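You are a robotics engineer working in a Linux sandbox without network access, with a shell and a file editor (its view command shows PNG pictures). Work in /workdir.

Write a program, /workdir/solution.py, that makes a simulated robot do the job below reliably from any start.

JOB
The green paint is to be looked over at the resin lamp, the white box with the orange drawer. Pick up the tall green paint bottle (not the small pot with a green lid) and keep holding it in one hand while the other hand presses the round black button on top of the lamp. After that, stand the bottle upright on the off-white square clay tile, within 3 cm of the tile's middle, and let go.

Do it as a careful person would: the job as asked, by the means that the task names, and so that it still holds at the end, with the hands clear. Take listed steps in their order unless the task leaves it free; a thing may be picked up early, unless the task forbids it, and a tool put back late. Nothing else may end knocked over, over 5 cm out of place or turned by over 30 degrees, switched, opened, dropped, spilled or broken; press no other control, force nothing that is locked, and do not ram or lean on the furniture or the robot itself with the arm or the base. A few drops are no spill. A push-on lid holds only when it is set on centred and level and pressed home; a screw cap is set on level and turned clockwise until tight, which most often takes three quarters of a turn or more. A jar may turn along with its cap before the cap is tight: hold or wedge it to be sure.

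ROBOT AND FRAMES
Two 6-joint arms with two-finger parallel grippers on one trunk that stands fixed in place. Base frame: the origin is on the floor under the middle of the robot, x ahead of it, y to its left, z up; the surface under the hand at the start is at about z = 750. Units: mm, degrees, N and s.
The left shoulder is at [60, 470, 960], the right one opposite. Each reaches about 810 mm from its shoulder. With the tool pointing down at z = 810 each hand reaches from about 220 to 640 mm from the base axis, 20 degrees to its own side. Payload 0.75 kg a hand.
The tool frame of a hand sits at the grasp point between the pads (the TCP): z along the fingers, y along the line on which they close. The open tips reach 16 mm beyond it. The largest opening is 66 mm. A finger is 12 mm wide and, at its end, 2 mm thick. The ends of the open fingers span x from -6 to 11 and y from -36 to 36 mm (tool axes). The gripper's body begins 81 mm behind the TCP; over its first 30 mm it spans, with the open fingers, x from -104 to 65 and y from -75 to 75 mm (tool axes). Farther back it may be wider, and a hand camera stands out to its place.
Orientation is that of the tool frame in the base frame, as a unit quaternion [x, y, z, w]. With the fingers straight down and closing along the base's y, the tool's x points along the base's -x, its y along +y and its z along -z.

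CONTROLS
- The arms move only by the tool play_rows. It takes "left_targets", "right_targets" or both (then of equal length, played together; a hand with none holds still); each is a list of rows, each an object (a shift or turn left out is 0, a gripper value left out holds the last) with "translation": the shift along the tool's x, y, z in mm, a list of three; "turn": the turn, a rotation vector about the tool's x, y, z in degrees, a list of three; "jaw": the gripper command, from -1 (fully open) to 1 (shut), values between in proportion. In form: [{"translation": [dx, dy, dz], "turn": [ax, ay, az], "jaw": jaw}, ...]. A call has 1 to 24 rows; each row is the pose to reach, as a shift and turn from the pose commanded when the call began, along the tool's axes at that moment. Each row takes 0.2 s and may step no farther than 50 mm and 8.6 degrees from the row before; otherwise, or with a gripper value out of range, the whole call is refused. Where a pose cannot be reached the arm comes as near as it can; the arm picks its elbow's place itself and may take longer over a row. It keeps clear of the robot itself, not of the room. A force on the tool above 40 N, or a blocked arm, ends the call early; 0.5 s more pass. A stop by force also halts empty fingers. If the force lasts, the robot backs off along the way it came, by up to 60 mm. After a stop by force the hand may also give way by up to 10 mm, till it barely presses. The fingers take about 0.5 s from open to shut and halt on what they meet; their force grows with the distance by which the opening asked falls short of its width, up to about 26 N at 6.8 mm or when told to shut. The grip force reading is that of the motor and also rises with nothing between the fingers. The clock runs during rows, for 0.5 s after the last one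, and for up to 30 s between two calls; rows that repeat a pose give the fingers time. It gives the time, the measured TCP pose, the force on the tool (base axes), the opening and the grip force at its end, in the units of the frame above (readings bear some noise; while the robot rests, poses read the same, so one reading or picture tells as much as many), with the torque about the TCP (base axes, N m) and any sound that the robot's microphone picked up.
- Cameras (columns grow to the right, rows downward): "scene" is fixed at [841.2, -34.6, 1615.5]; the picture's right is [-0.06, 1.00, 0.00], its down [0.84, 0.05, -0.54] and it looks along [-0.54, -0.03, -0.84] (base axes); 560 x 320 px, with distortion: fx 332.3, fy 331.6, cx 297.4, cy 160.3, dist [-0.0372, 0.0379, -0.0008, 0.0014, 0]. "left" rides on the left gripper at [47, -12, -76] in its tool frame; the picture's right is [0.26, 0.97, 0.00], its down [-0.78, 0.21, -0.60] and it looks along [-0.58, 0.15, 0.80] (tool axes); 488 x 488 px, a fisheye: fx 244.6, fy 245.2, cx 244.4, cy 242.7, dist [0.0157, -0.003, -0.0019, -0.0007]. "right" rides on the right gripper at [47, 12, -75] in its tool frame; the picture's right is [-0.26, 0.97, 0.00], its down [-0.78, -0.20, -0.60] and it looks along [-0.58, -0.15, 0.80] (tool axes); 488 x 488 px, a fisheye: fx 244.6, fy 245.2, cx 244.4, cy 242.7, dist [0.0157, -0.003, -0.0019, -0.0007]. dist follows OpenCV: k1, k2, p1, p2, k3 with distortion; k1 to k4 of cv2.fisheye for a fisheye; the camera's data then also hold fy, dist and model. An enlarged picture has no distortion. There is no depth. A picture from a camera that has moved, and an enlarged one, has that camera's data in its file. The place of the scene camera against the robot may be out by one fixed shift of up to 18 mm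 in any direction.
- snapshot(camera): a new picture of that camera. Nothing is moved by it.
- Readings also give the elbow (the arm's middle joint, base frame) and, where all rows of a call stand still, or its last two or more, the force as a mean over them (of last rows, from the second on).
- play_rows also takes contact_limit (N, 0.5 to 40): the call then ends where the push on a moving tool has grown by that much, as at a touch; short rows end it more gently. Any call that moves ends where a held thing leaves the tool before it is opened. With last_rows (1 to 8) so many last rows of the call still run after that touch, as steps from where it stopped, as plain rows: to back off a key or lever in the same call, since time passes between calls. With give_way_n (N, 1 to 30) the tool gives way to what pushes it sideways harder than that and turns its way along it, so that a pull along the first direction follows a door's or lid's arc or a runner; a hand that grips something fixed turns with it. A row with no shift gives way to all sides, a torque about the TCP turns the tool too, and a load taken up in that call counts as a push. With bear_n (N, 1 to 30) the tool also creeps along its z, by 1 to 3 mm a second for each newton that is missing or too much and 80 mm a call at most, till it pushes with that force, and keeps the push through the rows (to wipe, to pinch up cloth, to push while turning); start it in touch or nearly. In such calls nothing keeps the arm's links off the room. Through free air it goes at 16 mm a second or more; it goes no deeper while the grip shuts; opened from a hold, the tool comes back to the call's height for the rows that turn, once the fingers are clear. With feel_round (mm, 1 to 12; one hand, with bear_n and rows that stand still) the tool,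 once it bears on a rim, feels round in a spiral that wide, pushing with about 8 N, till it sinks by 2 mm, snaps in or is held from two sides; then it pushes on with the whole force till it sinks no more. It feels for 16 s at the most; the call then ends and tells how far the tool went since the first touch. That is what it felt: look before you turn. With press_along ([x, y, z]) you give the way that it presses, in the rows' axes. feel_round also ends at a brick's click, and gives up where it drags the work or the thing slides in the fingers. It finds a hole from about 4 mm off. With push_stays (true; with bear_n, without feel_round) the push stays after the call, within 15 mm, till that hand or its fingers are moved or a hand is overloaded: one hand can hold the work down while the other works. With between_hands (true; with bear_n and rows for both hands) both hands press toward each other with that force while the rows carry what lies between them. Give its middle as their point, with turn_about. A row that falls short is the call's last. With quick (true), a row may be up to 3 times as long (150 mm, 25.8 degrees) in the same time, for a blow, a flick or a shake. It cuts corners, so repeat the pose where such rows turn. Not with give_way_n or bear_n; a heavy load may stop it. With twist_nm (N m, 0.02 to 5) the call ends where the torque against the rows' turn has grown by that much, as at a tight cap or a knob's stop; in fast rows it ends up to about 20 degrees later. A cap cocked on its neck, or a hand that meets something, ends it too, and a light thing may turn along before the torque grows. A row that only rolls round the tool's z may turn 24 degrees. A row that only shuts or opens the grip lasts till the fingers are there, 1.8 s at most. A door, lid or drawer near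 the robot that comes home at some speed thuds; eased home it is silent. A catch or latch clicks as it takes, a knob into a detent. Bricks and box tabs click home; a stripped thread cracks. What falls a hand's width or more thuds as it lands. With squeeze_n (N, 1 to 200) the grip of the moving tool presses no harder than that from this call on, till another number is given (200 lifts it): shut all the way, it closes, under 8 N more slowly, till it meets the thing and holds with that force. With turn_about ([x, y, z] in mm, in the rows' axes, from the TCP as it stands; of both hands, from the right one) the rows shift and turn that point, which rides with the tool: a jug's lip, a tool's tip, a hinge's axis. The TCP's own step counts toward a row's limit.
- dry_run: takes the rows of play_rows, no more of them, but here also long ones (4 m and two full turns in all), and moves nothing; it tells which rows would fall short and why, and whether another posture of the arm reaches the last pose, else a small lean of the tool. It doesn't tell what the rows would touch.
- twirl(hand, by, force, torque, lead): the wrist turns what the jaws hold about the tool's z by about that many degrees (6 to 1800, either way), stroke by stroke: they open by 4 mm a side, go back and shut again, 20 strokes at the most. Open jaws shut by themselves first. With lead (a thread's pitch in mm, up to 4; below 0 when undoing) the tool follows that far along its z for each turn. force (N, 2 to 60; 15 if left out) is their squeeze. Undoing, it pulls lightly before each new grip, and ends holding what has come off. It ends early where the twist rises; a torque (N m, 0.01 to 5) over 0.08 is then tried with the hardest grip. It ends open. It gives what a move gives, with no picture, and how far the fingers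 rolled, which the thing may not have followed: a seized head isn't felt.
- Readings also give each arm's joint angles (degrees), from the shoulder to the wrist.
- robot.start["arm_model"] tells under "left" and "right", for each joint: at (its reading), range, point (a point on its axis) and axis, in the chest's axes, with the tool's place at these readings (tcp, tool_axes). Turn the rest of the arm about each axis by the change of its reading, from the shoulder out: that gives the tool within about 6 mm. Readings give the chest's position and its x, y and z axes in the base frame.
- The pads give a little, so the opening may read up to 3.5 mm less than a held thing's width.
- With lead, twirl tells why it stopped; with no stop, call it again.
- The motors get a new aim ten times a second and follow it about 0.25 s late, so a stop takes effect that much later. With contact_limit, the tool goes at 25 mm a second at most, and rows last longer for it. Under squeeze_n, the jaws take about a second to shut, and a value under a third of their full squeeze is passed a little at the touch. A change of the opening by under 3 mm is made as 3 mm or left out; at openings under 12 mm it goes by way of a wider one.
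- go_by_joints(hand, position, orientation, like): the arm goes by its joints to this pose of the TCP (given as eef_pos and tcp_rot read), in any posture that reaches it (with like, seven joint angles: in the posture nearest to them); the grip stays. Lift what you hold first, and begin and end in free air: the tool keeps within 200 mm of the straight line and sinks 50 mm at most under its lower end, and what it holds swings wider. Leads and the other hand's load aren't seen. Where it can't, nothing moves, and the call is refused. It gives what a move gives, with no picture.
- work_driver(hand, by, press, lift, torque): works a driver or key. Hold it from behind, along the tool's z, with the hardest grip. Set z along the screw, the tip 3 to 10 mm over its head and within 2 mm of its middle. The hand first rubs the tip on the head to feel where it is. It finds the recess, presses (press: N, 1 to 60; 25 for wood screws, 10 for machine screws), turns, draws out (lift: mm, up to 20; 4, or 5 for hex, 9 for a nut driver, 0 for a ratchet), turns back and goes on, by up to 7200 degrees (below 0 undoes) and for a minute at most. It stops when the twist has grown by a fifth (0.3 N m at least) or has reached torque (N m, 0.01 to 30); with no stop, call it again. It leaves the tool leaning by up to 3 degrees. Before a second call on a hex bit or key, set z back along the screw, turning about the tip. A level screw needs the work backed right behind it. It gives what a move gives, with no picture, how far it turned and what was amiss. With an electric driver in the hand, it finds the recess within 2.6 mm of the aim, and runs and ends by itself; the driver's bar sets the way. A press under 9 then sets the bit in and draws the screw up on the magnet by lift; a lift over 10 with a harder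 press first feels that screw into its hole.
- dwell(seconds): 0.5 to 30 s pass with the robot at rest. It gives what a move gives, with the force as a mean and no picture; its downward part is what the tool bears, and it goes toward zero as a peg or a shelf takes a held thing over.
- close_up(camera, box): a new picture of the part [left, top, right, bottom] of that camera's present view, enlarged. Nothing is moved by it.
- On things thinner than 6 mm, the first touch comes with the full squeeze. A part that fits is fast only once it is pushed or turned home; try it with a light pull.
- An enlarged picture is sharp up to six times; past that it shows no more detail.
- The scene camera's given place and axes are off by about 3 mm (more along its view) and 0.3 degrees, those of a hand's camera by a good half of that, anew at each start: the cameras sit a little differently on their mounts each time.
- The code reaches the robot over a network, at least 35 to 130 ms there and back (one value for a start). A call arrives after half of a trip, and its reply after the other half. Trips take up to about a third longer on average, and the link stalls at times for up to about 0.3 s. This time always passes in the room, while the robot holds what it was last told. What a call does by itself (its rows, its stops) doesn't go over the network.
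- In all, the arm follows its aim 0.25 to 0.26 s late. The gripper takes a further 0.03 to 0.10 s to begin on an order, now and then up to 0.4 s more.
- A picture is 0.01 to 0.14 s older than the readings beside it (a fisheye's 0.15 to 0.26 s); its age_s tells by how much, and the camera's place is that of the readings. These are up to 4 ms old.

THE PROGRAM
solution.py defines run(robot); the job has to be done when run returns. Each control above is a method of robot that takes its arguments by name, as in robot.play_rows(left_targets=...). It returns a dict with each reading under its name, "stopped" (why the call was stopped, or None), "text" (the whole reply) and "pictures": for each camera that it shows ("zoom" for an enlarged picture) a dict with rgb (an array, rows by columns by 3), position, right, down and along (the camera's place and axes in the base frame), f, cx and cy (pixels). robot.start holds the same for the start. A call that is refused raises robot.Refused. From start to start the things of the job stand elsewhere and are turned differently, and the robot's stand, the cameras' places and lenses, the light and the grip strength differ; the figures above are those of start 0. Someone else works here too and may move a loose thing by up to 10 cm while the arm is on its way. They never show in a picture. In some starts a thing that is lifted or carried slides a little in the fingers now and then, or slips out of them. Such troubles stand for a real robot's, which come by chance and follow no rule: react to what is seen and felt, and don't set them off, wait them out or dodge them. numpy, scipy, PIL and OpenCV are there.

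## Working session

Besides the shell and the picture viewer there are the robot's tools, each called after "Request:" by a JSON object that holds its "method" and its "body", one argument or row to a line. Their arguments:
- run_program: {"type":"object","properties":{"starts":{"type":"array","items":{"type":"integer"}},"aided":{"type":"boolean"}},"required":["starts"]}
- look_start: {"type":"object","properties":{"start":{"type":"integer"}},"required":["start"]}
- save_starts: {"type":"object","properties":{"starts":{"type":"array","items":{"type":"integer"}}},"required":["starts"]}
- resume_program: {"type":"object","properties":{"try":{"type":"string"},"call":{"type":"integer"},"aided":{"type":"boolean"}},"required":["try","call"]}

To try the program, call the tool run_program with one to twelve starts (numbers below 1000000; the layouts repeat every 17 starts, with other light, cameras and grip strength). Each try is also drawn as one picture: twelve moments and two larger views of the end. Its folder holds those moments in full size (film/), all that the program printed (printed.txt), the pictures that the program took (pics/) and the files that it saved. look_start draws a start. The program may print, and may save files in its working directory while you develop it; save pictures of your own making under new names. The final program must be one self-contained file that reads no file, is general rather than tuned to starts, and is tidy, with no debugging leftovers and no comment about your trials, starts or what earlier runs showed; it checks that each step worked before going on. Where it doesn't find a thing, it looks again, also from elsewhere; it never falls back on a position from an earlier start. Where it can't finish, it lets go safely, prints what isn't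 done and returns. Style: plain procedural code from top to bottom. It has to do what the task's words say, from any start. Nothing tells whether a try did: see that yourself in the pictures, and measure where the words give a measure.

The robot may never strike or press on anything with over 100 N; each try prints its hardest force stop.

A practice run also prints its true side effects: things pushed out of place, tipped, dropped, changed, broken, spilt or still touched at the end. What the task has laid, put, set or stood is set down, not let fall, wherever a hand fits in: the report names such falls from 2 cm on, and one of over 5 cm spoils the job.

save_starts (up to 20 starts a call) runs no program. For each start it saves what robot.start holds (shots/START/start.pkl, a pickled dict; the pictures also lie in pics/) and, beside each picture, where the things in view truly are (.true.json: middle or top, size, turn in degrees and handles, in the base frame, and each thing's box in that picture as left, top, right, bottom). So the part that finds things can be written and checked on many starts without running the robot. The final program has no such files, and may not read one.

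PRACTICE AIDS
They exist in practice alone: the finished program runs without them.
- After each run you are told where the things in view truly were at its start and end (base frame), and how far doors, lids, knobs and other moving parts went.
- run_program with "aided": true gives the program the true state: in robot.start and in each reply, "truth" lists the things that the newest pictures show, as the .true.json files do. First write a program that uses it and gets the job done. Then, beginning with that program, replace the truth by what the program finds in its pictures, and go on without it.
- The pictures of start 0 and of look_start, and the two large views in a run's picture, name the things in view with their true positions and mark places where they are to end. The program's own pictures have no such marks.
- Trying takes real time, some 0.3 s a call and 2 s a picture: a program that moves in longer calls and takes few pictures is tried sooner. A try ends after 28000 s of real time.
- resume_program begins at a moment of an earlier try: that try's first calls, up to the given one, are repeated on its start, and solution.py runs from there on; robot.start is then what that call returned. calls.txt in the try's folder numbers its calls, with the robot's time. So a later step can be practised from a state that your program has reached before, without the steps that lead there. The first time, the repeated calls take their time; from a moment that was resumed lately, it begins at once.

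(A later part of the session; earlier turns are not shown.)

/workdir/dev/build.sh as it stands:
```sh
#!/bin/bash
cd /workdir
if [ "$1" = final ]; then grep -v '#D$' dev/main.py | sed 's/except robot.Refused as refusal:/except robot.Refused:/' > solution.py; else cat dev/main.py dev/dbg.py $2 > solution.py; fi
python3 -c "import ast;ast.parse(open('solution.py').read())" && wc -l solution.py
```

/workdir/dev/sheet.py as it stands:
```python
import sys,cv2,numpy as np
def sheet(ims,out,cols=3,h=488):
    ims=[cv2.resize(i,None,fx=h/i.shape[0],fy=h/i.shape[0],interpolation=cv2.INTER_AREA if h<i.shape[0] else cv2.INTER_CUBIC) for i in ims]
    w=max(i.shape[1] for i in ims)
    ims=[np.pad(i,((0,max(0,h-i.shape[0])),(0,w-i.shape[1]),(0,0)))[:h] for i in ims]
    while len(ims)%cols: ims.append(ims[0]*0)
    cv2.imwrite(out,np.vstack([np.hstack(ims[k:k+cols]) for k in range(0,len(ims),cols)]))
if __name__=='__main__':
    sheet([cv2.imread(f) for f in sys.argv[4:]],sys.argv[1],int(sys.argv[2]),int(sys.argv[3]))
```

Request:
{"method": "run_program", "body": {
  "starts": [4001,4002,4003,4004,4005,4006,4007,4008,4009,4010,4011,4012]
}}

```text
start 4001: the program ran to its end; ended at 164 s after 165 calls; force stops 0; side effects: none; picture: runs/041_start4001/film.png
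truly, at the start (base frame, mm): acrylic paint bottle middle [361.0, -162.0, 799.0], turned -8.0 degrees; resin lamp button middle [635.0, -130.0, 843.0], slid to -0.0 (shut 0.0, open 2.0); dry clay tile middle [279.0, -69.0, 754.0], turned -128.0 degrees; lid middle [361.0, -162.0, 846.0], turned -8.0 degrees; clay disc middle [461.0, 70.0, 754.0], turned -90.0 degrees; rinsing cup middle [525.0, 22.0, 788.0], turned -90.0 degrees; clay disc middle [460.0, 140.0, 754.0], turned -90.0 degrees; yellow clay ball middle [566.0, 100.0, 763.0]; green paint pot lid middle [649.0, 119.0, 779.0], turned -90.0 degrees; pink polymer clay slab middle [460.0, -220.0, 754.0], turned -84.0 degrees; clay roller crank middle [566.0, -443.0, 874.0], turned to 0.0 degrees (shut 0.0, open 360.0); resin lamp drawer middle [633.0, -80.0, 774.0], slid to 0.0 (shut 0.0, open 100.0); green paint pot middle [649.0, 119.0, 765.0], turned -90.0 degrees; resin pot lid middle [672.0, 59.0, 779.0], turned -90.0 degrees; back roller middle [594.0, -395.0, 855.0], turned to 0.0 degrees (shut 0.0, open 360.0); resin pot middle [672.0, 59.0, 765.0], turned -90.0 degrees
truly, at the end (base frame, mm): acrylic paint bottle middle [278.0, -75.0, 807.0], turned -12.0 degrees; resin lamp button middle [635.0, -130.0, 843.0], slid to -0.0 (shut 0.0, open 2.0); dry clay tile middle [279.0, -70.0, 754.0], turned -128.0 degrees; lid middle [278.0, -74.0, 854.0], turned -12.0 degrees; clay disc middle [461.0, 70.0, 754.0], turned -90.0 degrees; clay disc middle [460.0, 140.0, 754.0], turned -90.0 degrees; clay roller crank middle [566.0, -443.0, 874.0], turned to 0.0 degrees (shut 0.0, open 360.0); rinsing cup middle [525.0, 22.0, 788.0], turned -90.0 degrees; back roller middle [594.0, -395.0, 855.0], turned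 to 0.0 degrees (shut 0.0, open 360.0); yellow clay ball middle [566.0, 100.0, 763.0]; pink polymer clay slab middle [460.0, -220.0, 754.0], turned -84.0 degrees; resin lamp drawer middle [633.0, -80.0, 774.0], slid to 0.0 (shut 0.0, open 100.0); green paint pot lid middle [649.0, 119.0, 779.0], turned -90.0 degrees; green paint pot middle [649.0, 119.0, 765.0], turned -90.0 degrees; resin pot lid middle [672.0, 59.0, 779.0], turned -90.0 degrees; sponge middle [585.0, -215.0, 766.0]
truly, parts that move: resin lamp button slides from 0 (shut) to 2 (open) mm: -0 at the start, -0 to 1.5 on the way, -0 at the end; clay roller crank turns from 0 (shut) to 360 (open) degrees: 0 at the start, 0 to 0 on the way, 0 at the end; resin lamp drawer slides from 0 (shut) to 100 (open) mm: 0 at the start, 0 to 0 on the way, 0 at the end; back roller turns from 0 (shut) to 360 (open) degrees: 0 at the start, 0 to 0 on the way, 0 at the end
Done.

start 4002: the program ran to its end; ended at 81 s after 68 calls; force stops 0; side effects: none; picture: runs/041_start4002/film.png
truly, at the start (base frame, mm): acrylic paint bottle middle [417.0, 25.0, 799.0], turned -4.0 degrees; resin lamp button middle [685.0, -130.0, 843.0], slid to -0.0 (shut 0.0, open 2.0); dry clay tile middle [309.0, 113.0, 754.0], turned 77.0 degrees; lid middle [417.0, 25.0, 846.0], turned -4.0 degrees; clay disc middle [510.0, 140.0, 754.0], turned -90.0 degrees; clay disc middle [511.0, 70.0, 754.0], turned -90.0 degrees; rinsing cup middle [575.0, 22.0, 788.0], turned -90.0 degrees; pink polymer clay slab middle [510.0, -220.0, 754.0], turned -84.0 degrees; yellow clay ball middle [616.0, 100.0, 763.0]; sponge middle [635.0, -215.0, 766.0]; green paint pot lid middle [699.0, 119.0, 779.0], turned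 -90.0 degrees; red paint pot lid middle [688.0, 242.0, 779.0], turned -90.0 degrees; ribbed modelling tool middle [562.0, 423.0, 754.0], turned -160.0 degrees; green paint pot middle [699.0, 119.0, 765.0], turned -90.0 degrees; red paint pot middle [688.0, 242.0, 765.0], turned -90.0 degrees; resin lamp drawer middle [683.0, -80.0, 774.0], slid to 0.0 (shut 0.0, open 100.0)
truly, at the end (base frame, mm): acrylic paint bottle middle [311.0, 109.0, 807.0], turned -9.0 degrees; resin lamp button middle [685.0, -130.0, 843.0], slid to -0.0 (shut 0.0, open 2.0); dry clay tile middle [309.0, 113.0, 754.0], turned 77.0 degrees; lid middle [311.0, 109.0, 854.0], turned -9.0 degrees; clay disc middle [510.0, 140.0, 754.0], turned -90.0 degrees; clay disc middle [511.0, 70.0, 754.0], turned -90.0 degrees; clay roller crank middle [616.0, -443.0, 874.0], turned to 0.0 degrees (shut 0.0, open 360.0); back roller middle [644.0, -395.0, 855.0], turned to 0.0 degrees (shut 0.0, open 360.0); rinsing cup middle [575.0, 22.0, 788.0], turned -90.0 degrees; yellow clay ball middle [616.0, 100.0, 763.0]; ribbed modelling tool middle [562.0, 423.0, 754.0], turned -160.0 degrees; pink polymer clay slab middle [510.0, -220.0, 754.0], turned -84.0 degrees; red paint pot lid middle [688.0, 242.0, 779.0], turned -90.0 degrees; red paint pot middle [688.0, 242.0, 765.0], turned -90.0 degrees
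truly, parts that move: resin lamp button slides from 0 (shut) to 2 (open) mm: -0 at the start, -0 to 1.5 on the way, -0 at the end; resin lamp drawer slides from 0 (shut) to 100 (open) mm: 0 at the start, 0 to 0 on the way, 0 at the end; clay roller crank turns from 0 (shut) to 360 (open) degrees: 0 at the start, 0 to 0 on the way, 0 at the end; back roller turns from 0 (shut) to 360 (open) degrees: 0 at the start, 0 to 0 on the way, 0 at the end
Done.

start 4003: the program ran to its end; ended at 80 s after 65 calls; force stops 0; side effects: none; picture: runs/041_start4003/film.png
truly, at the start (base frame, mm): acrylic paint bottle middle [311.0, -121.0, 799.0], turned -22.0 degrees; resin lamp button middle [685.0, -180.0, 843.0], slid to -0.0 (shut 0.0, open 2.0); dry clay tile middle [411.0, 10.0, 754.0], turned 38.0 degrees; lid middle [311.0, -121.0, 846.0], turned -22.0 degrees; clay disc middle [511.0, 20.0, 754.0], turned -90.0 degrees; clay disc middle [510.0, 90.0, 754.0], turned -90.0 degrees; rinsing cup middle [575.0, -28.0, 788.0], turned -90.0 degrees; pink polymer clay slab middle [510.0, -270.0, 754.0], turned -84.0 degrees; yellow clay ball middle [616.0, 50.0, 763.0]; sponge middle [635.0, -265.0, 766.0]; green paint pot lid middle [699.0, 69.0, 779.0], turned -90.0 degrees; back roller middle [644.0, -445.0, 855.0], turned to 0.0 degrees (shut 0.0, open 360.0); clay roller crank middle [616.0, -493.0, 874.0], turned to 0.0 degrees (shut 0.0, open 360.0); green paint pot middle [699.0, 69.0, 765.0], turned -90.0 degrees; red paint pot lid middle [688.0, 192.0, 779.0], turned -90.0 degrees; resin pot lid middle [722.0, 9.0, 779.0], turned -90.0 degrees
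truly, at the end (base frame, mm): acrylic paint bottle middle [416.0, 5.0, 807.0], turned -3.0 degrees; resin lamp button middle [685.0, -180.0, 843.0], slid to -0.0 (shut 0.0, open 2.0); dry clay tile middle [411.0, 10.0, 754.0], turned 38.0 degrees; lid middle [416.0, 4.0, 854.0], turned -3.0 degrees; clay disc middle [510.0, 90.0, 754.0], turned -90.0 degrees; clay disc middle [511.0, 20.0, 754.0], turned -90.0 degrees; rinsing cup middle [575.0, -28.0, 788.0], turned -90.0 degrees; yellow clay ball middle [616.0, 50.0, 763.0]; clay roller crank middle [616.0, -493.0, 874.0], turned to 0.0 degrees (shut 0.0, open 360.0); green paint pot lid middle [699.0, 69.0, 779.0], turned -90.0 degrees; red paint pot lid middle [688.0, 192.0, 779.0], turned -90.0 degrees; back roller middle [644.0, -445.0, 855.0], turned to 0.0 degrees (shut 0.0, open 360.0); green paint pot middle [699.0, 69.0, 765.0], turned -90.0 degrees; red paint pot middle [688.0, 192.0, 765.0], turned -90.0 degrees; ribbed modelling tool middle [562.0, 373.0, 754.0], turned -160.0 degrees; blue paint pot lid middle [728.0, 138.0, 779.0], turned -90.0 degrees
truly, parts that move: resin lamp button slides from 0 (shut) to 2 (open) mm: -0 at the start, -0 to 1.5 on the way, -0 at the end; back roller turns from 0 (shut) to 360 (open) degrees: 0 at the start, 0 to 0 on the way, 0 at the end; clay roller crank turns from 0 (shut) to 360 (open) degrees: 0 at the start, 0 to 0 on the way, 0 at the end; resin lamp drawer slides from 0 (shut) to 100 (open) mm: 0 at the start, 0 to 0 on the way, 0 at the end
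Done.

start 4004: the program ran to its end; ended at 79 s after 67 calls; force stops 0; side effects: none; picture: runs/041_start4004/film.png
truly, at the start (base frame, mm): acrylic paint bottle middle [306.0, -25.0, 799.0], turned 126.0 degrees; resin lamp button middle [685.0, -130.0, 843.0], slid to -0.0 (shut 0.0, open 2.0); dry clay tile middle [252.0, 74.0, 754.0], turned 63.0 degrees; lid middle [306.0, -25.0, 846.0], turned 126.0 degrees; pink polymer clay slab middle [510.0, -220.0, 754.0], turned -84.0 degrees; sponge middle [635.0, -215.0, 766.0]; rinsing cup middle [575.0, 22.0, 788.0], turned -90.0 degrees; back roller middle [644.0, -395.0, 855.0], turned to 0.0 degrees (shut 0.0, open 360.0); clay roller crank middle [616.0, -443.0, 874.0], turned to 0.0 degrees (shut 0.0, open 360.0); clay disc middle [511.0, 70.0, 754.0], turned -90.0 degrees; resin lamp drawer middle [683.0, -80.0, 774.0], slid to 0.0 (shut 0.0, open 100.0); clay disc middle [510.0, 140.0, 754.0], turned -90.0 degrees; resin lamp middle [720.0, -80.0, 795.0], turned -90.0 degrees; yellow clay ball middle [616.0, 100.0, 763.0]
truly, at the end (base frame, mm): acrylic paint bottle middle [253.0, 64.0, 807.0], turned 105.0 degrees; resin lamp button middle [685.0, -130.0, 843.0], slid to -0.0 (shut 0.0, open 2.0); dry clay tile middle [252.0, 74.0, 754.0], turned 63.0 degrees; lid middle [253.0, 64.0, 854.0], turned 105.0 degrees; clay disc middle [510.0, 140.0, 754.0], turned -90.0 degrees; clay disc middle [511.0, 70.0, 754.0], turned -90.0 degrees; clay roller crank middle [616.0, -443.0, 874.0], turned to 0.0 degrees (shut 0.0, open 360.0); rinsing cup middle [575.0, 22.0, 788.0], turned -90.0 degrees; back roller middle [644.0, -395.0, 855.0], turned to 0.0 degrees (shut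 0.0, open 360.0); yellow clay ball middle [616.0, 100.0, 763.0]; pink polymer clay slab middle [510.0, -220.0, 754.0], turned -84.0 degrees; ribbed modelling tool middle [562.0, 423.0, 754.0], turned -160.0 degrees
truly, parts that move: resin lamp button slides from 0 (shut) to 2 (open) mm: -0 at the start, -0 to 1.5 on the way, -0 at the end; back roller turns from 0 (shut) to 360 (open) degrees: 0 at the start, 0 to 0 on the way, 0 at the end; clay roller crank turns from 0 (shut) to 360 (open) degrees: 0 at the start, 0 to 0 on the way, 0 at the end; resin lamp drawer slides from 0 (shut) to 100 (open) mm: 0 at the start, 0 to 0 on the way, 0 at the end
Done.

start 4005: the program ran to its end; ended at 118 s after 104 calls; force stops 0; side effects: none; picture: runs/041_start4005/film.png
truly, at the start (base frame, mm): acrylic paint bottle middle [328.0, -152.0, 799.0], turned 150.0 degrees; resin lamp button middle [685.0, -130.0, 843.0], slid to -0.0 (shut 0.0, open 2.0); dry clay tile middle [350.0, -9.0, 754.0], turned -177.0 degrees; lid middle [328.0, -152.0, 846.0], turned 150.0 degrees; clay disc middle [511.0, 70.0, 754.0], turned -90.0 degrees; clay disc middle [510.0, 140.0, 754.0], turned -90.0 degrees; rinsing cup middle [575.0, 22.0, 788.0], turned -90.0 degrees; yellow clay ball middle [616.0, 100.0, 763.0]; pink polymer clay slab middle [510.0, -220.0, 754.0], turned -84.0 degrees; clay roller crank middle [616.0, -443.0, 874.0], turned to 0.0 degrees (shut 0.0, open 360.0); back roller middle [644.0, -395.0, 855.0], turned to 0.0 degrees (shut 0.0, open 360.0); green paint pot lid middle [699.0, 119.0, 779.0], turned -90.0 degrees; green paint pot middle [699.0, 119.0, 765.0], turned -90.0 degrees
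truly, at the end (base frame, mm): acrylic paint bottle middle [353.0, -14.0, 807.0], turned 178.0 degrees; resin lamp button middle [685.0, -130.0, 843.0], slid to -0.0 (shut 0.0, open 2.0); dry clay tile middle [350.0, -9.0, 754.0], turned -177.0 degrees; lid middle [353.0, -14.0, 854.0], turned 178.0 degrees; clay disc middle [511.0, 70.0, 754.0], turned -90.0 degrees; clay disc middle [510.0, 140.0, 754.0], turned -90.0 degrees; rinsing cup middle [575.0, 22.0, 788.0], turned -90.0 degrees; clay roller crank middle [616.0, -443.0, 874.0], turned to 0.0 degrees (shut 0.0, open 360.0); yellow clay ball middle [616.0, 100.0, 763.0]; back roller middle [644.0, -395.0, 855.0], turned to 0.0 degrees (shut 0.0, open 360.0); pink polymer clay slab middle [510.0, -220.0, 754.0], turned -84.0 degrees; green paint pot lid middle [699.0, 119.0, 779.0], turned -90.0 degrees; green paint pot middle [699.0, 119.0, 765.0], turned -90.0 degrees; resin lamp drawer middle [683.0, -80.0, 774.0], slid to 0.0 (shut 0.0, open 100.0); resin pot lid middle [722.0, 59.0, 779.0], turned -90.0 degrees; red paint pot lid middle [688.0, 242.0, 779.0], turned -90.0 degrees
truly, parts that move: resin lamp button slides from 0 (shut) to 2 (open) mm: -0 at the start, -0 to 1.5 on the way, -0 at the end; clay roller crank turns from 0 (shut) to 360 (open) degrees: 0 at the start, 0 to 0 on the way, 0 at the end; back roller turns from 0 (shut) to 360 (open) degrees: 0 at the start, 0 to 0 on the way, 0 at the end; resin lamp drawer slides from 0 (shut) to 100 (open) mm: 0 at the start, 0 to 0 on the way, 0 at the end; banding wheel plate turns from 0 (shut) to 360 (open) degrees: -0 at the start, -0 to -0 on the way, -0 at the end
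Done.

start 4006: the program ran to its end; ended at 74 s after 63 calls; force stops 0; side effects: none; picture: runs/041_start4006/film.png
truly, at the start (base frame, mm): acrylic paint bottle middle [316.0, -67.0, 799.0], turned 45.0 degrees; resin lamp button middle [685.0, -180.0, 843.0], slid to -0.0 (shut 0.0, open 2.0); dry clay tile middle [369.0, 47.0, 754.0], turned -50.0 degrees; lid middle [316.0, -67.0, 846.0], turned 45.0 degrees; clay disc middle [511.0, 20.0, 754.0], turned -90.0 degrees; clay disc middle [510.0, 90.0, 754.0], turned -90.0 degrees; pink polymer clay slab middle [510.0, -270.0, 754.0], turned -84.0 degrees; rinsing cup middle [575.0, -28.0, 788.0], turned -90.0 degrees; clay roller crank middle [616.0, -493.0, 874.0], turned to 0.0 degrees (shut 0.0, open 360.0); yellow clay ball middle [616.0, 50.0, 763.0]; sponge middle [635.0, -265.0, 766.0]
truly, at the end (base frame, mm): acrylic paint bottle middle [370.0, 41.0, 807.0], turned 54.0 degrees; resin lamp button middle [685.0, -180.0, 843.0], slid to -0.0 (shut 0.0, open 2.0); dry clay tile middle [369.0, 47.0, 754.0], turned -50.0 degrees; lid middle [369.0, 40.0, 854.0], turned 54.0 degrees; clay disc middle [510.0, 90.0, 754.0], turned -90.0 degrees; clay disc middle [511.0, 20.0, 754.0], turned -90.0 degrees; rinsing cup middle [575.0, -28.0, 788.0], turned -90.0 degrees; yellow clay ball middle [616.0, 50.0, 763.0]; clay roller crank middle [616.0, -493.0, 874.0], turned to 0.0 degrees (shut 0.0, open 360.0); ribbed modelling tool middle [562.0, 373.0, 754.0], turned -160.0 degrees; red paint pot lid middle [688.0, 192.0, 779.0], turned -90.0 degrees; green paint pot lid middle [699.0, 69.0, 779.0], turned -90.0 degrees; red paint pot middle [688.0, 192.0, 765.0], turned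 -90.0 degrees; pink polymer clay slab middle [510.0, -270.0, 754.0], turned -84.0 degrees; green paint pot middle [699.0, 69.0, 765.0], turned -90.0 degrees; blue paint pot lid middle [728.0, 138.0, 779.0], turned -90.0 degrees
truly, parts that move: resin lamp button slides from 0 (shut) to 2 (open) mm: -0 at the start, -0 to 1.5 on the way, -0 at the end; clay roller crank turns from 0 (shut) to 360 (open) degrees: 0 at the start, 0 to 0 on the way, 0 at the end; resin lamp drawer slides from 0 (shut) to 100 (open) mm: 0 at the start, 0 to 0 on the way, 0 at the end
Done.

start 4007: the program ran to its end; ended at 79 s after 67 calls; force stops 0; side effects: none; picture: runs/041_start4007/film.png
truly, at the start (base frame, mm): acrylic paint bottle middle [314.0, -155.0, 799.0], turned 43.0 degrees; resin lamp button middle [685.0, -130.0, 843.0], slid to -0.0 (shut 0.0, open 2.0); dry clay tile middle [310.0, -26.0, 754.0], turned 18.0 degrees; lid middle [314.0, -155.0, 846.0], turned 43.0 degrees; clay disc middle [511.0, 70.0, 754.0], turned -90.0 degrees; clay disc middle [510.0, 140.0, 754.0], turned -90.0 degrees; rinsing cup middle [575.0, 22.0, 788.0], turned -90.0 degrees; yellow clay ball middle [616.0, 100.0, 763.0]; pink polymer clay slab middle [510.0, -220.0, 754.0], turned -84.0 degrees; clay roller crank middle [616.0, -443.0, 874.0], turned to 0.0 degrees (shut 0.0, open 360.0); green paint pot lid middle [699.0, 119.0, 779.0], turned -90.0 degrees; back roller middle [644.0, -395.0, 855.0], turned to 0.0 degrees (shut 0.0, open 360.0); green paint pot middle [699.0, 119.0, 765.0], turned -90.0 degrees; resin lamp drawer middle [683.0, -80.0, 774.0], slid to 0.0 (shut 0.0, open 100.0); resin pot lid middle [722.0, 59.0, 779.0],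 turned -90.0 degrees; red paint pot lid middle [688.0, 242.0, 779.0], turned -90.0 degrees
truly, at the end (base frame, mm): acrylic paint bottle middle [307.0, -35.0, 807.0], turned 43.0 degrees; resin lamp button middle [685.0, -130.0, 843.0], slid to -0.0 (shut 0.0, open 2.0); dry clay tile middle [310.0, -26.0, 754.0], turned 18.0 degrees; lid middle [307.0, -35.0, 854.0], turned 43.0 degrees; clay disc middle [511.0, 70.0, 754.0], turned -90.0 degrees; clay disc middle [510.0, 140.0, 754.0], turned -90.0 degrees; rinsing cup middle [575.0, 22.0, 788.0], turned -90.0 degrees; clay roller crank middle [616.0, -443.0, 874.0], turned to 0.0 degrees (shut 0.0, open 360.0); yellow clay ball middle [616.0, 100.0, 763.0]; back roller middle [644.0, -395.0, 855.0], turned to 0.0 degrees (shut 0.0, open 360.0); pink polymer clay slab middle [510.0, -220.0, 754.0], turned -84.0 degrees; green paint pot lid middle [699.0, 119.0, 779.0], turned -90.0 degrees; resin lamp drawer middle [683.0, -80.0, 774.0], slid to 0.0 (shut 0.0, open 100.0); green paint pot middle [699.0, 119.0, 765.0], turned -90.0 degrees; resin pot lid middle [722.0, 59.0, 779.0], turned -90.0 degrees
truly, parts that move: resin lamp button slides from 0 (shut) to 2 (open) mm: -0 at the start, -0 to 1.5 on the way, -0 at the end; clay roller crank turns from 0 (shut) to 360 (open) degrees: 0 at the start, 0 to 0 on the way, 0 at the end; back roller turns from 0 (shut) to 360 (open) degrees: 0 at the start, 0 to 0 on the way, 0 at the end; resin lamp drawer slides from 0 (shut) to 100 (open) mm: 0 at the start, 0 to 0 on the way, 0 at the end
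Done.

start 4008: the program ran to its end; ended at 80 s after 68 calls; force stops 0; side effects: none; picture: runs/041_start4008/film.png
truly, at the start (base frame, mm): acrylic paint bottle middle [351.0, -139.0, 799.0], turned -93.0 degrees; resin lamp button middle [685.0, -130.0, 843.0], slid to -0.0 (shut 0.0, open 2.0); dry clay tile middle [241.0, 25.0, 754.0], turned -22.0 degrees; lid middle [351.0, -139.0, 846.0], turned -93.0 degrees; clay disc middle [511.0, 70.0, 754.0], turned -90.0 degrees; clay disc middle [510.0, 140.0, 754.0], turned -90.0 degrees; rinsing cup middle [575.0, 22.0, 788.0], turned -90.0 degrees; pink polymer clay slab middle [510.0, -220.0, 754.0], turned -84.0 degrees; yellow clay ball middle [616.0, 100.0, 763.0]; clay roller crank middle [616.0, -443.0, 874.0], turned to 0.0 degrees (shut 0.0, open 360.0); back roller middle [644.0, -395.0, 855.0], turned to 0.0 degrees (shut 0.0, open 360.0); sponge middle [635.0, -215.0, 766.0]; green paint pot lid middle [699.0, 119.0, 779.0], turned -90.0 degrees; resin lamp drawer middle [683.0, -80.0, 774.0], slid to 0.0 (shut 0.0, open 100.0); green paint pot middle [699.0, 119.0, 765.0], turned -90.0 degrees; resin pot lid middle [722.0, 59.0, 779.0], turned -90.0 degrees
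truly, at the end (base frame, mm): acrylic paint bottle middle [242.0, 19.0, 807.0], turned -121.0 degrees; resin lamp button middle [685.0, -130.0, 843.0], slid to -0.0 (shut 0.0, open 2.0); dry clay tile middle [241.0, 25.0, 754.0], turned -22.0 degrees; lid middle [241.0, 18.0, 854.0], turned -121.0 degrees; clay disc middle [511.0, 70.0, 754.0], turned -90.0 degrees; clay disc middle [510.0, 140.0, 754.0], turned -90.0 degrees; clay roller crank middle [616.0, -443.0, 874.0], turned to 0.0 degrees (shut 0.0, open 360.0); rinsing cup middle [575.0, 22.0, 788.0], turned -90.0 degrees; back roller middle [644.0, -395.0, 855.0], turned to 0.0 degrees (shut 0.0, open 360.0); yellow clay ball middle [616.0, 100.0, 763.0]; pink polymer clay slab middle [510.0, -220.0, 754.0], turned -84.0 degrees
truly, parts that move: resin lamp button slides from 0 (shut) to 2 (open) mm: -0 at the start, -0 to 1.5 on the way, -0 at the end; clay roller crank turns from 0 (shut) to 360 (open) degrees: 0 at the start, 0 to 0 on the way, 0 at the end; back roller turns from 0 (shut) to 360 (open) degrees: 0 at the start, 0 to 0 on the way, 0 at the end; resin lamp drawer slides from 0 (shut) to 100 (open) mm: 0 at the start, 0 to 0 on the way, 0 at the end
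Done.

start 4009: the program ran to its end; ended at 81 s after 65 calls; force stops 0; side effects: none; picture: runs/041_start4009/film.png
truly, at the start (base frame, mm): acrylic paint bottle middle [354.0, -176.0, 799.0], turned -165.0 degrees; resin lamp button middle [685.0, -130.0, 843.0], slid to -0.0 (shut 0.0, open 2.0); dry clay tile middle [344.0, 32.0, 754.0], turned 144.0 degrees; lid middle [354.0, -176.0, 846.0], turned -165.0 degrees; clay disc middle [511.0, 71.0, 754.0], turned -90.0 degrees; clay disc middle [510.0, 141.0, 754.0], turned -90.0 degrees; rinsing cup middle [575.0, 22.0, 788.0], turned -90.0 degrees; yellow clay ball middle [616.0, 100.0, 763.0]; pink polymer clay slab middle [510.0, -220.0, 754.0], turned -84.0 degrees; green paint pot lid middle [699.0, 119.0, 779.0], turned -90.0 degrees; resin lamp drawer middle [683.0, -80.0, 774.0], slid to 0.0 (shut 0.0, open 100.0); green paint pot middle [699.0, 119.0, 765.0], turned -90.0 degrees; resin pot lid middle [722.0, 59.0, 779.0], turned -90.0 degrees; resin pot middle [722.0, 59.0, 765.0], turned -90.0 degrees; resin lamp middle [720.0, -80.0, 795.0], turned -90.0 degrees
truly, at the end (base frame, mm): acrylic paint bottle middle [347.0, 28.0, 807.0], turned -169.0 degrees; resin lamp button middle [685.0, -130.0, 843.0], slid to -0.0 (shut 0.0, open 2.0); dry clay tile middle [344.0, 32.0, 754.0], turned 144.0 degrees; lid middle [347.0, 28.0, 854.0], turned -169.0 degrees; clay disc middle [510.0, 141.0, 754.0], turned -90.0 degrees; clay disc middle [511.0, 71.0, 754.0], turned -90.0 degrees; rinsing cup middle [575.0, 22.0, 788.0], turned -90.0 degrees; clay roller crank middle [616.0, -443.0, 874.0], turned to 0.0 degrees (shut 0.0, open 360.0); yellow clay ball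 middle [616.0, 100.0, 763.0]; back roller middle [644.0, -395.0, 855.0], turned to 0.0 degrees (shut 0.0, open 360.0); green paint pot lid middle [699.0, 119.0, 779.0], turned -90.0 degrees; pink polymer clay slab middle [510.0, -220.0, 754.0], turned -84.0 degrees; red paint pot lid middle [688.0, 242.0, 779.0], turned -90.0 degrees; green paint pot middle [699.0, 119.0, 765.0], turned -90.0 degrees; red paint pot middle [688.0, 242.0, 765.0], turned -90.0 degrees; ribbed modelling tool middle [562.0, 424.0, 754.0], turned -160.0 degrees
truly, parts that move: resin lamp button slides from 0 (shut) to 2 (open) mm: -0 at the start, -0 to 1.5 on the way, -0 at the end; resin lamp drawer slides from 0 (shut) to 100 (open) mm: 0 at the start, 0 to 0 on the way, 0 at the end; clay roller crank turns from 0 (shut) to 360 (open) degrees: 0 at the start, 0 to 0 on the way, 0 at the end; back roller turns from 0 (shut) to 360 (open) degrees: 0 at the start, 0 to 0 on the way, 0 at the end
Done.

start 4010: the program ran to its end; ended at 80 s after 67 calls; force stops 0; side effects: none; picture: runs/041_start4010/film.png
truly, at the start (base frame, mm): acrylic paint bottle middle [340.0, -193.0, 799.0], turned -14.0 degrees; resin lamp button middle [685.0, -180.0, 843.0], slid to -0.0 (shut 0.0, open 2.0); dry clay tile middle [239.0, -75.0, 754.0], turned 126.0 degrees; lid middle [340.0, -193.0, 846.0], turned -14.0 degrees; clay disc middle [511.0, 21.0, 754.0], turned -90.0 degrees; clay disc middle [510.0, 91.0, 754.0], turned -90.0 degrees; rinsing cup middle [575.0, -28.0, 788.0], turned -90.0 degrees; yellow clay ball middle [616.0, 50.0, 763.0]; clay roller crank middle [616.0, -493.0, 874.0], turned to 0.0 degrees (shut 0.0, open 360.0); pink polymer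 clay slab middle [510.0, -270.0, 754.0], turned -84.0 degrees; green paint pot lid middle [699.0, 69.0, 779.0], turned -90.0 degrees; back roller middle [644.0, -445.0, 855.0], turned to 0.0 degrees (shut 0.0, open 360.0); resin lamp drawer middle [683.0, -130.0, 774.0], slid to 0.0 (shut 0.0, open 100.0); green paint pot middle [699.0, 69.0, 765.0], turned -90.0 degrees; resin pot lid middle [722.0, 9.0, 779.0], turned -90.0 degrees; resin pot middle [722.0, 9.0, 765.0], turned -90.0 degrees
truly, at the end (base frame, mm): acrylic paint bottle middle [240.0, -79.0, 807.0], turned -49.0 degrees; resin lamp button middle [688.0, -178.0, 843.0], slid to -0.0 (shut 0.0, open 2.0); dry clay tile middle [239.0, -75.0, 754.0], turned 126.0 degrees; lid middle [240.0, -79.0, 854.0], turned -49.0 degrees; clay disc middle [511.0, 21.0, 754.0], turned -90.0 degrees; clay disc middle [510.0, 91.0, 754.0], turned -90.0 degrees; rinsing cup middle [575.0, -28.0, 788.0], turned -90.0 degrees; clay roller crank middle [616.0, -493.0, 874.0], turned to 0.0 degrees (shut 0.0, open 360.0); back roller middle [644.0, -445.0, 855.0], turned to 0.0 degrees (shut 0.0, open 360.0); yellow clay ball middle [616.0, 50.0, 763.0]; pink polymer clay slab middle [510.0, -270.0, 754.0], turned -84.0 degrees
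truly, parts that move: resin lamp button slides from 0 (shut) to 2 (open) mm: -0 at the start, -0 to 1.5 on the way, -0 at the end; clay roller crank turns from 0 (shut) to 360 (open) degrees: 0 at the start, 0 to 0 on the way, 0 at the end; back roller turns from 0 (shut) to 360 (open) degrees: 0 at the start, 0 to 0 on the way, 0 at the end; resin lamp drawer slides from 0 (shut) to 100 (open) mm: 0 at the start, 0 to 0 on the way, 0 at the end
Done.

start 4011: the program ran to its end; ended at 80 s after 64 calls; force stops 0; side effects: none; picture: runs/041_start4011/film.png
truly, at the start (base frame, mm): acrylic paint bottle middle [347.0, -117.0, 799.0], turned 148.0 degrees; resin lamp button middle [685.0, -130.0, 843.0], slid to -0.0 (shut 0.0, open 2.0); dry clay tile middle [420.0, 81.0, 754.0], turned -66.0 degrees; lid middle [347.0, -117.0, 846.0], turned 148.0 degrees; clay disc middle [511.0, 70.0, 754.0], turned -90.0 degrees; clay disc middle [510.0, 140.0, 754.0], turned -90.0 degrees; rinsing cup middle [575.0, 22.0, 788.0], turned -90.0 degrees; yellow clay ball middle [616.0, 100.0, 763.0]; pink polymer clay slab middle [510.0, -220.0, 754.0], turned -84.0 degrees; green paint pot lid middle [699.0, 119.0, 779.0], turned -90.0 degrees; green paint pot middle [699.0, 119.0, 765.0], turned -90.0 degrees; resin lamp drawer middle [683.0, -80.0, 774.0], slid to 0.0 (shut 0.0, open 100.0); resin pot lid middle [722.0, 59.0, 779.0], turned -90.0 degrees; red paint pot lid middle [688.0, 242.0, 779.0], turned -90.0 degrees; resin pot middle [722.0, 59.0, 765.0], turned -90.0 degrees; red paint pot middle [688.0, 242.0, 765.0], turned -90.0 degrees
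truly, at the end (base frame, mm): acrylic paint bottle middle [421.0, 75.0, 807.0], turned 164.0 degrees; resin lamp button middle [685.0, -130.0, 843.0], slid to -0.0 (shut 0.0, open 2.0); dry clay tile middle [420.0, 81.0, 754.0], turned -66.0 degrees; lid middle [421.0, 75.0, 854.0], turned 164.0 degrees; clay disc middle [510.0, 140.0, 754.0], turned -90.0 degrees; clay disc middle [511.0, 70.0, 754.0], turned -90.0 degrees; rinsing cup middle [575.0, 22.0, 788.0], turned -90.0 degrees; yellow clay ball middle [616.0, 100.0, 763.0]; clay roller crank middle [616.0, -443.0, 874.0], turned to 0.0 degrees (shut 0.0, open 360.0); red paint pot lid middle [688.0, 242.0, 779.0], turned -90.0 degrees; green paint pot lid middle [699.0, 119.0, 779.0], turned -90.0 degrees; red paint pot middle [688.0, 242.0, 765.0], turned -90.0 degrees; green paint pot middle [699.0, 119.0, 765.0], turned -90.0 degrees; ribbed modelling tool middle [562.0, 423.0, 754.0], turned -160.0 degrees; back roller middle [644.0, -395.0, 855.0], turned to 0.0 degrees (shut 0.0, open 360.0); blue paint pot lid middle [728.0, 188.0, 779.0], turned -90.0 degrees
truly, parts that move: resin lamp button slides from 0 (shut) to 2 (open) mm: -0 at the start, -0 to 1.5 on the way, -0 at the end; resin lamp drawer slides from 0 (shut) to 100 (open) mm: 0 at the start, 0 to 0 on the way, 0 at the end; clay roller crank turns from 0 (shut) to 360 (open) degrees: 0 at the start, 0 to 0 on the way, 0 at the end; back roller turns from 0 (shut) to 360 (open) degrees: 0 at the start, 0 to 0 on the way, 0 at the end
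Done.

start 4012: the program ran to its end; ended at 83 s after 65 calls; force stops 0; side effects: none; picture: runs/041_start4012/film.png
truly, at the start (base frame, mm): acrylic paint bottle middle [287.0, -163.0, 799.0], turned -135.0 degrees; resin lamp button middle [685.0, -130.0, 843.0], slid to -0.0 (shut 0.0, open 2.0); dry clay tile middle [395.0, 61.0, 754.0], turned -158.0 degrees; lid middle [287.0, -163.0, 846.0], turned -135.0 degrees; clay disc middle [511.0, 70.0, 754.0], turned -90.0 degrees; clay disc middle [510.0, 140.0, 754.0], turned -90.0 degrees; rinsing cup middle [575.0, 22.0, 788.0], turned -90.0 degrees; pink polymer clay slab middle [510.0, -220.0, 754.0], turned -84.0 degrees; clay roller crank middle [616.0, -443.0, 874.0], turned to 0.0 degrees (shut 0.0, open 360.0); back roller middle [644.0, -395.0, 855.0], turned to 0.0 degrees (shut 0.0, open 360.0); yellow clay ball middle [616.0, 100.0, 763.0]
truly, at the end (base frame, mm): acrylic paint bottle middle [400.0, 55.0, 807.0], turned -110.0 degrees; resin lamp button middle [685.0, -130.0, 843.0], slid to -0.0 (shut 0.0, open 2.0); dry clay tile middle [395.0, 61.0, 754.0], turned -158.0 degrees; lid middle [400.0, 54.0, 854.0], turned -110.0 degrees; clay disc middle [510.0, 140.0, 754.0], turned -90.0 degrees; clay disc middle [511.0, 70.0, 754.0], turned -90.0 degrees; rinsing cup middle [575.0, 22.0, 788.0], turned -90.0 degrees; yellow clay ball middle [616.0, 100.0, 763.0]; clay roller crank middle [616.0, -443.0, 874.0], turned to 0.0 degrees (shut 0.0, open 360.0); back roller middle [644.0, -395.0, 855.0], turned to 0.0 degrees (shut 0.0, open 360.0); green paint pot lid middle [699.0, 119.0, 779.0], turned -90.0 degrees; red paint pot lid middle [688.0, 242.0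, 779.0], turned -90.0 degrees; green paint pot middle [699.0, 119.0, 765.0], turned -90.0 degrees; red paint pot middle [688.0, 242.0, 765.0], turned -90.0 degrees; ribbed modelling tool middle [562.0, 423.0, 754.0], turned -160.0 degrees; blue paint pot lid middle [728.0, 188.0, 779.0], turned -90.0 degrees
truly, parts that move: resin lamp button slides from 0 (shut) to 2 (open) mm: -0 at the start, -0 to 1.5 on the way, -0 at the end; clay roller crank turns from 0 (shut) to 360 (open) degrees: 0 at the start, 0 to 0 on the way, 0 at the end; back roller turns from 0 (shut) to 360 (open) degrees: 0 at the start, 0 to 0 on the way, 0 at the end; resin lamp drawer slides from 0 (shut) to 100 (open) mm: 0 at the start, 0 to 0 on the way, 0 at the end
Done.
```

View /workdir/runs/041_start4001/film.png

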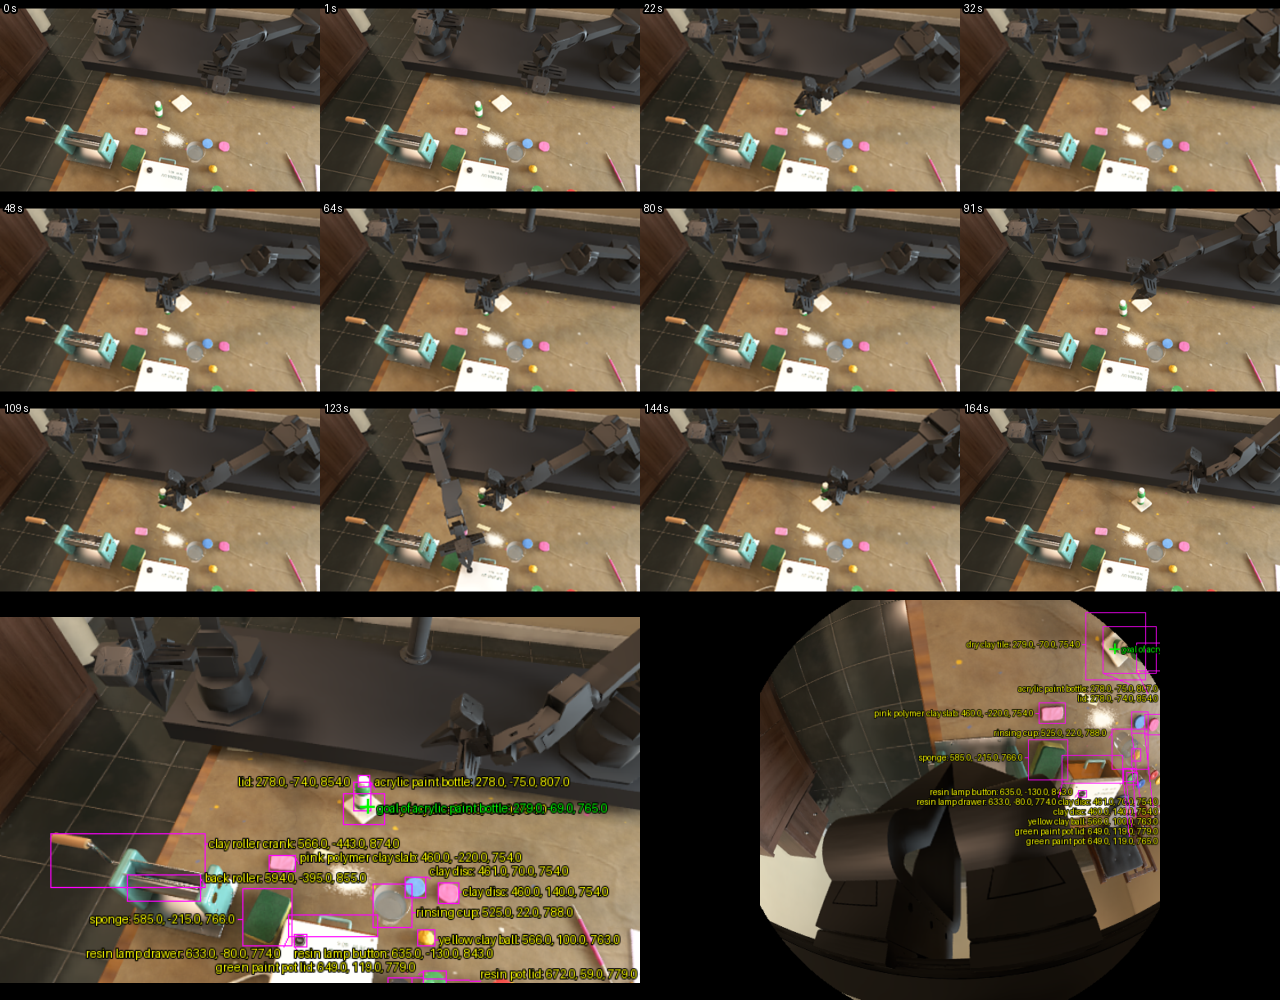

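View /workdir/runs/041_start4005/film.png

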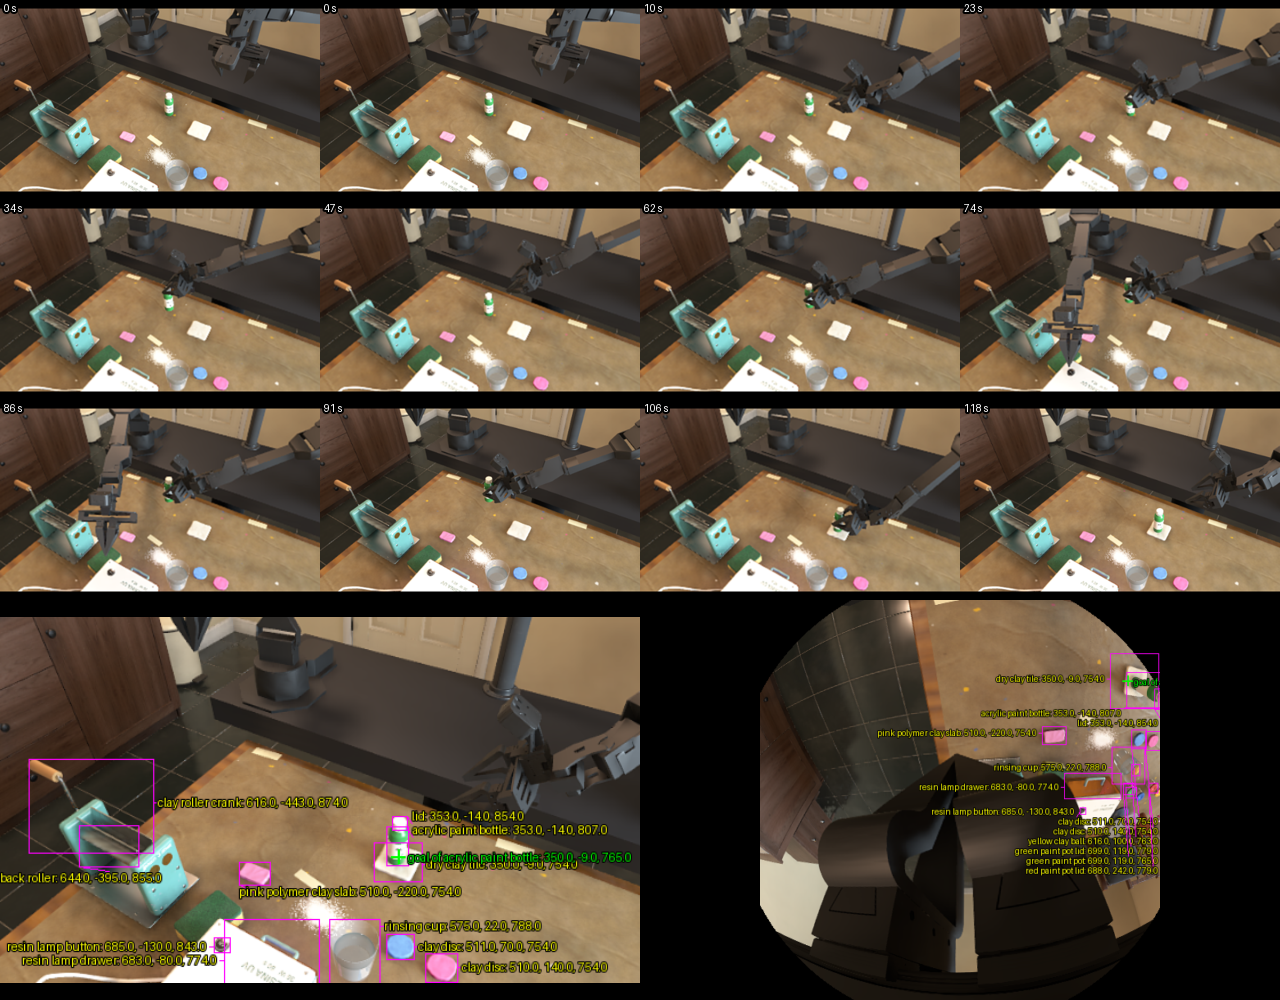

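```bash
cd /workdir && cp solution.py dev/final_041.py; ls runs/041_start4001/pics | grep png | tr '\n' ' '; echo; ls runs/041_start4005/pics | grep png | tr '\n' ' '
```

```text
000_left.png 000_right.png 000_scene.png 001_scene.png 002_zoom.png 003_scene.png 004_zoom.png 005_scene.png 006_zoom.png 007_zoom.png 014_left.png 016_left.png 018_left.png 021_left.png 026_left.png 027_left.png 118_scene.png 119_zoom.png 120_zoom.png 124_left.png 127_left.png 129_left.png 131_left.png 137_left.png 139_right.png 142_right.png 144_right.png 160_scene.png 161_zoom.png 162_zoom.png 163_zoom.png 164_left.png 167_left.png 171_left.png 173_left.png 184_left.png 189_left.png 
000_left.png 000_right.png 000_scene.png 001_scene.png 002_zoom.png 003_scene.png 004_zoom.png 005_scene.png 006_zoom.png 013_left.png 015_left.png 017_left.png 020_left.png 025_left.png 026_left.png 052_scene.png 053_zoom.png 057_left.png 060_left.png 062_left.png 064_left.png 069_left.png 072_right.png 074_right.png 076_right.png 095_scene.png 096_zoom.png 097_left.png 100_left.png 103_left.png 105_left.png 115_left.png 120_left.png 
```

```bash
cd /workdir && python3 dev/sheet.py /tmp/a.png 4 380 runs/041_start4001/pics/{021_left,026_left,027_left,118_scene}.png runs/041_start4005/pics/{020_left,025_left,026_left,052_scene}.png; sed -n 15,125p runs/041_start4001/calls.txt | awk '{printf "%s:%s:%s ", $1,$2,substr($4,1,4)}'; dev/build.sh
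```

```text
15:12.8:snap 16:14.6:play 17:14.7:snap 18:16.3:play 19:16.3:snap 20:17.5:play 21:22.1:play 22:24.2:play 23:24.2:snap 24:24.6:snap 25:24.8:dry_ 26:25.8:play 27:27.1:play 28:29.0:go_b 29:32.2:play 30:34.5:play 31:35.4:play 32:36.1:play 33:36.9:play 34:37.6:play 35:38.4:play 36:39.1:play 37:39.9:play 38:40.6:play 39:41.4:play 40:42.1:play 41:42.9:play 42:43.6:play 43:44.4:play 44:45.1:play 45:46.0:play 46:46.8:play 47:47.5:play 48:48.3:play 49:49.0:play 50:49.8:play 51:50.5:play 52:51.3:play 53:52.1:play 54:52.9:play 55:53.6:play 56:54.3:play 57:55.1:play 58:55.8:play 59:56.6:play 60:57.3:play 61:58.1:play 62:58.8:play 63:59.6:play 64:60.3:play 65:61.1:play 66:61.8:play 67:62.6:play 68:63.3:play 69:64.1:play 70:64.8:play 71:65.6:play 72:66.3:play 73:67.1:play 74:67.8:play 75:68.6:play 76:69.3:play 77:70.1:play 78:70.8:play 79:71.6:play 80:72.3:play 81:73.1:play 82:73.9:play 83:74.7:play 84:75.4:play 85:76.2:play 86:76.9:play 87:77.7:play 88:78.4:play 89:79.2:play 90:79.9:play 91:80.7:play 92:81.4:play 93:82.2:play 94:82.9:play 95:83.7:play 96:84.4:play 97:85.2:play 98:85.9:play 99:86.8:play 100:87.8:play 101:90.6:play 102:90.6:snap 103:91.3:clos 104:91.4:clos 105:92.3:play 106:92.4:dry_ 107:94.2:play 108:94.2:snap 109:96.7:play 110:96.8:snap 111:98.8:play 112:98.8:snap 113:100.5:play 114:100.5:snap 115:102.0:play 116:107.2:play 117:109.2:play 118:109.2:snap 119:114.0:play 120:114.0:snap 121:116.9:play 122:117.0:snap 123:118.6:play 124:118.6:snap 125:119.7:play 937 solution.py
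```

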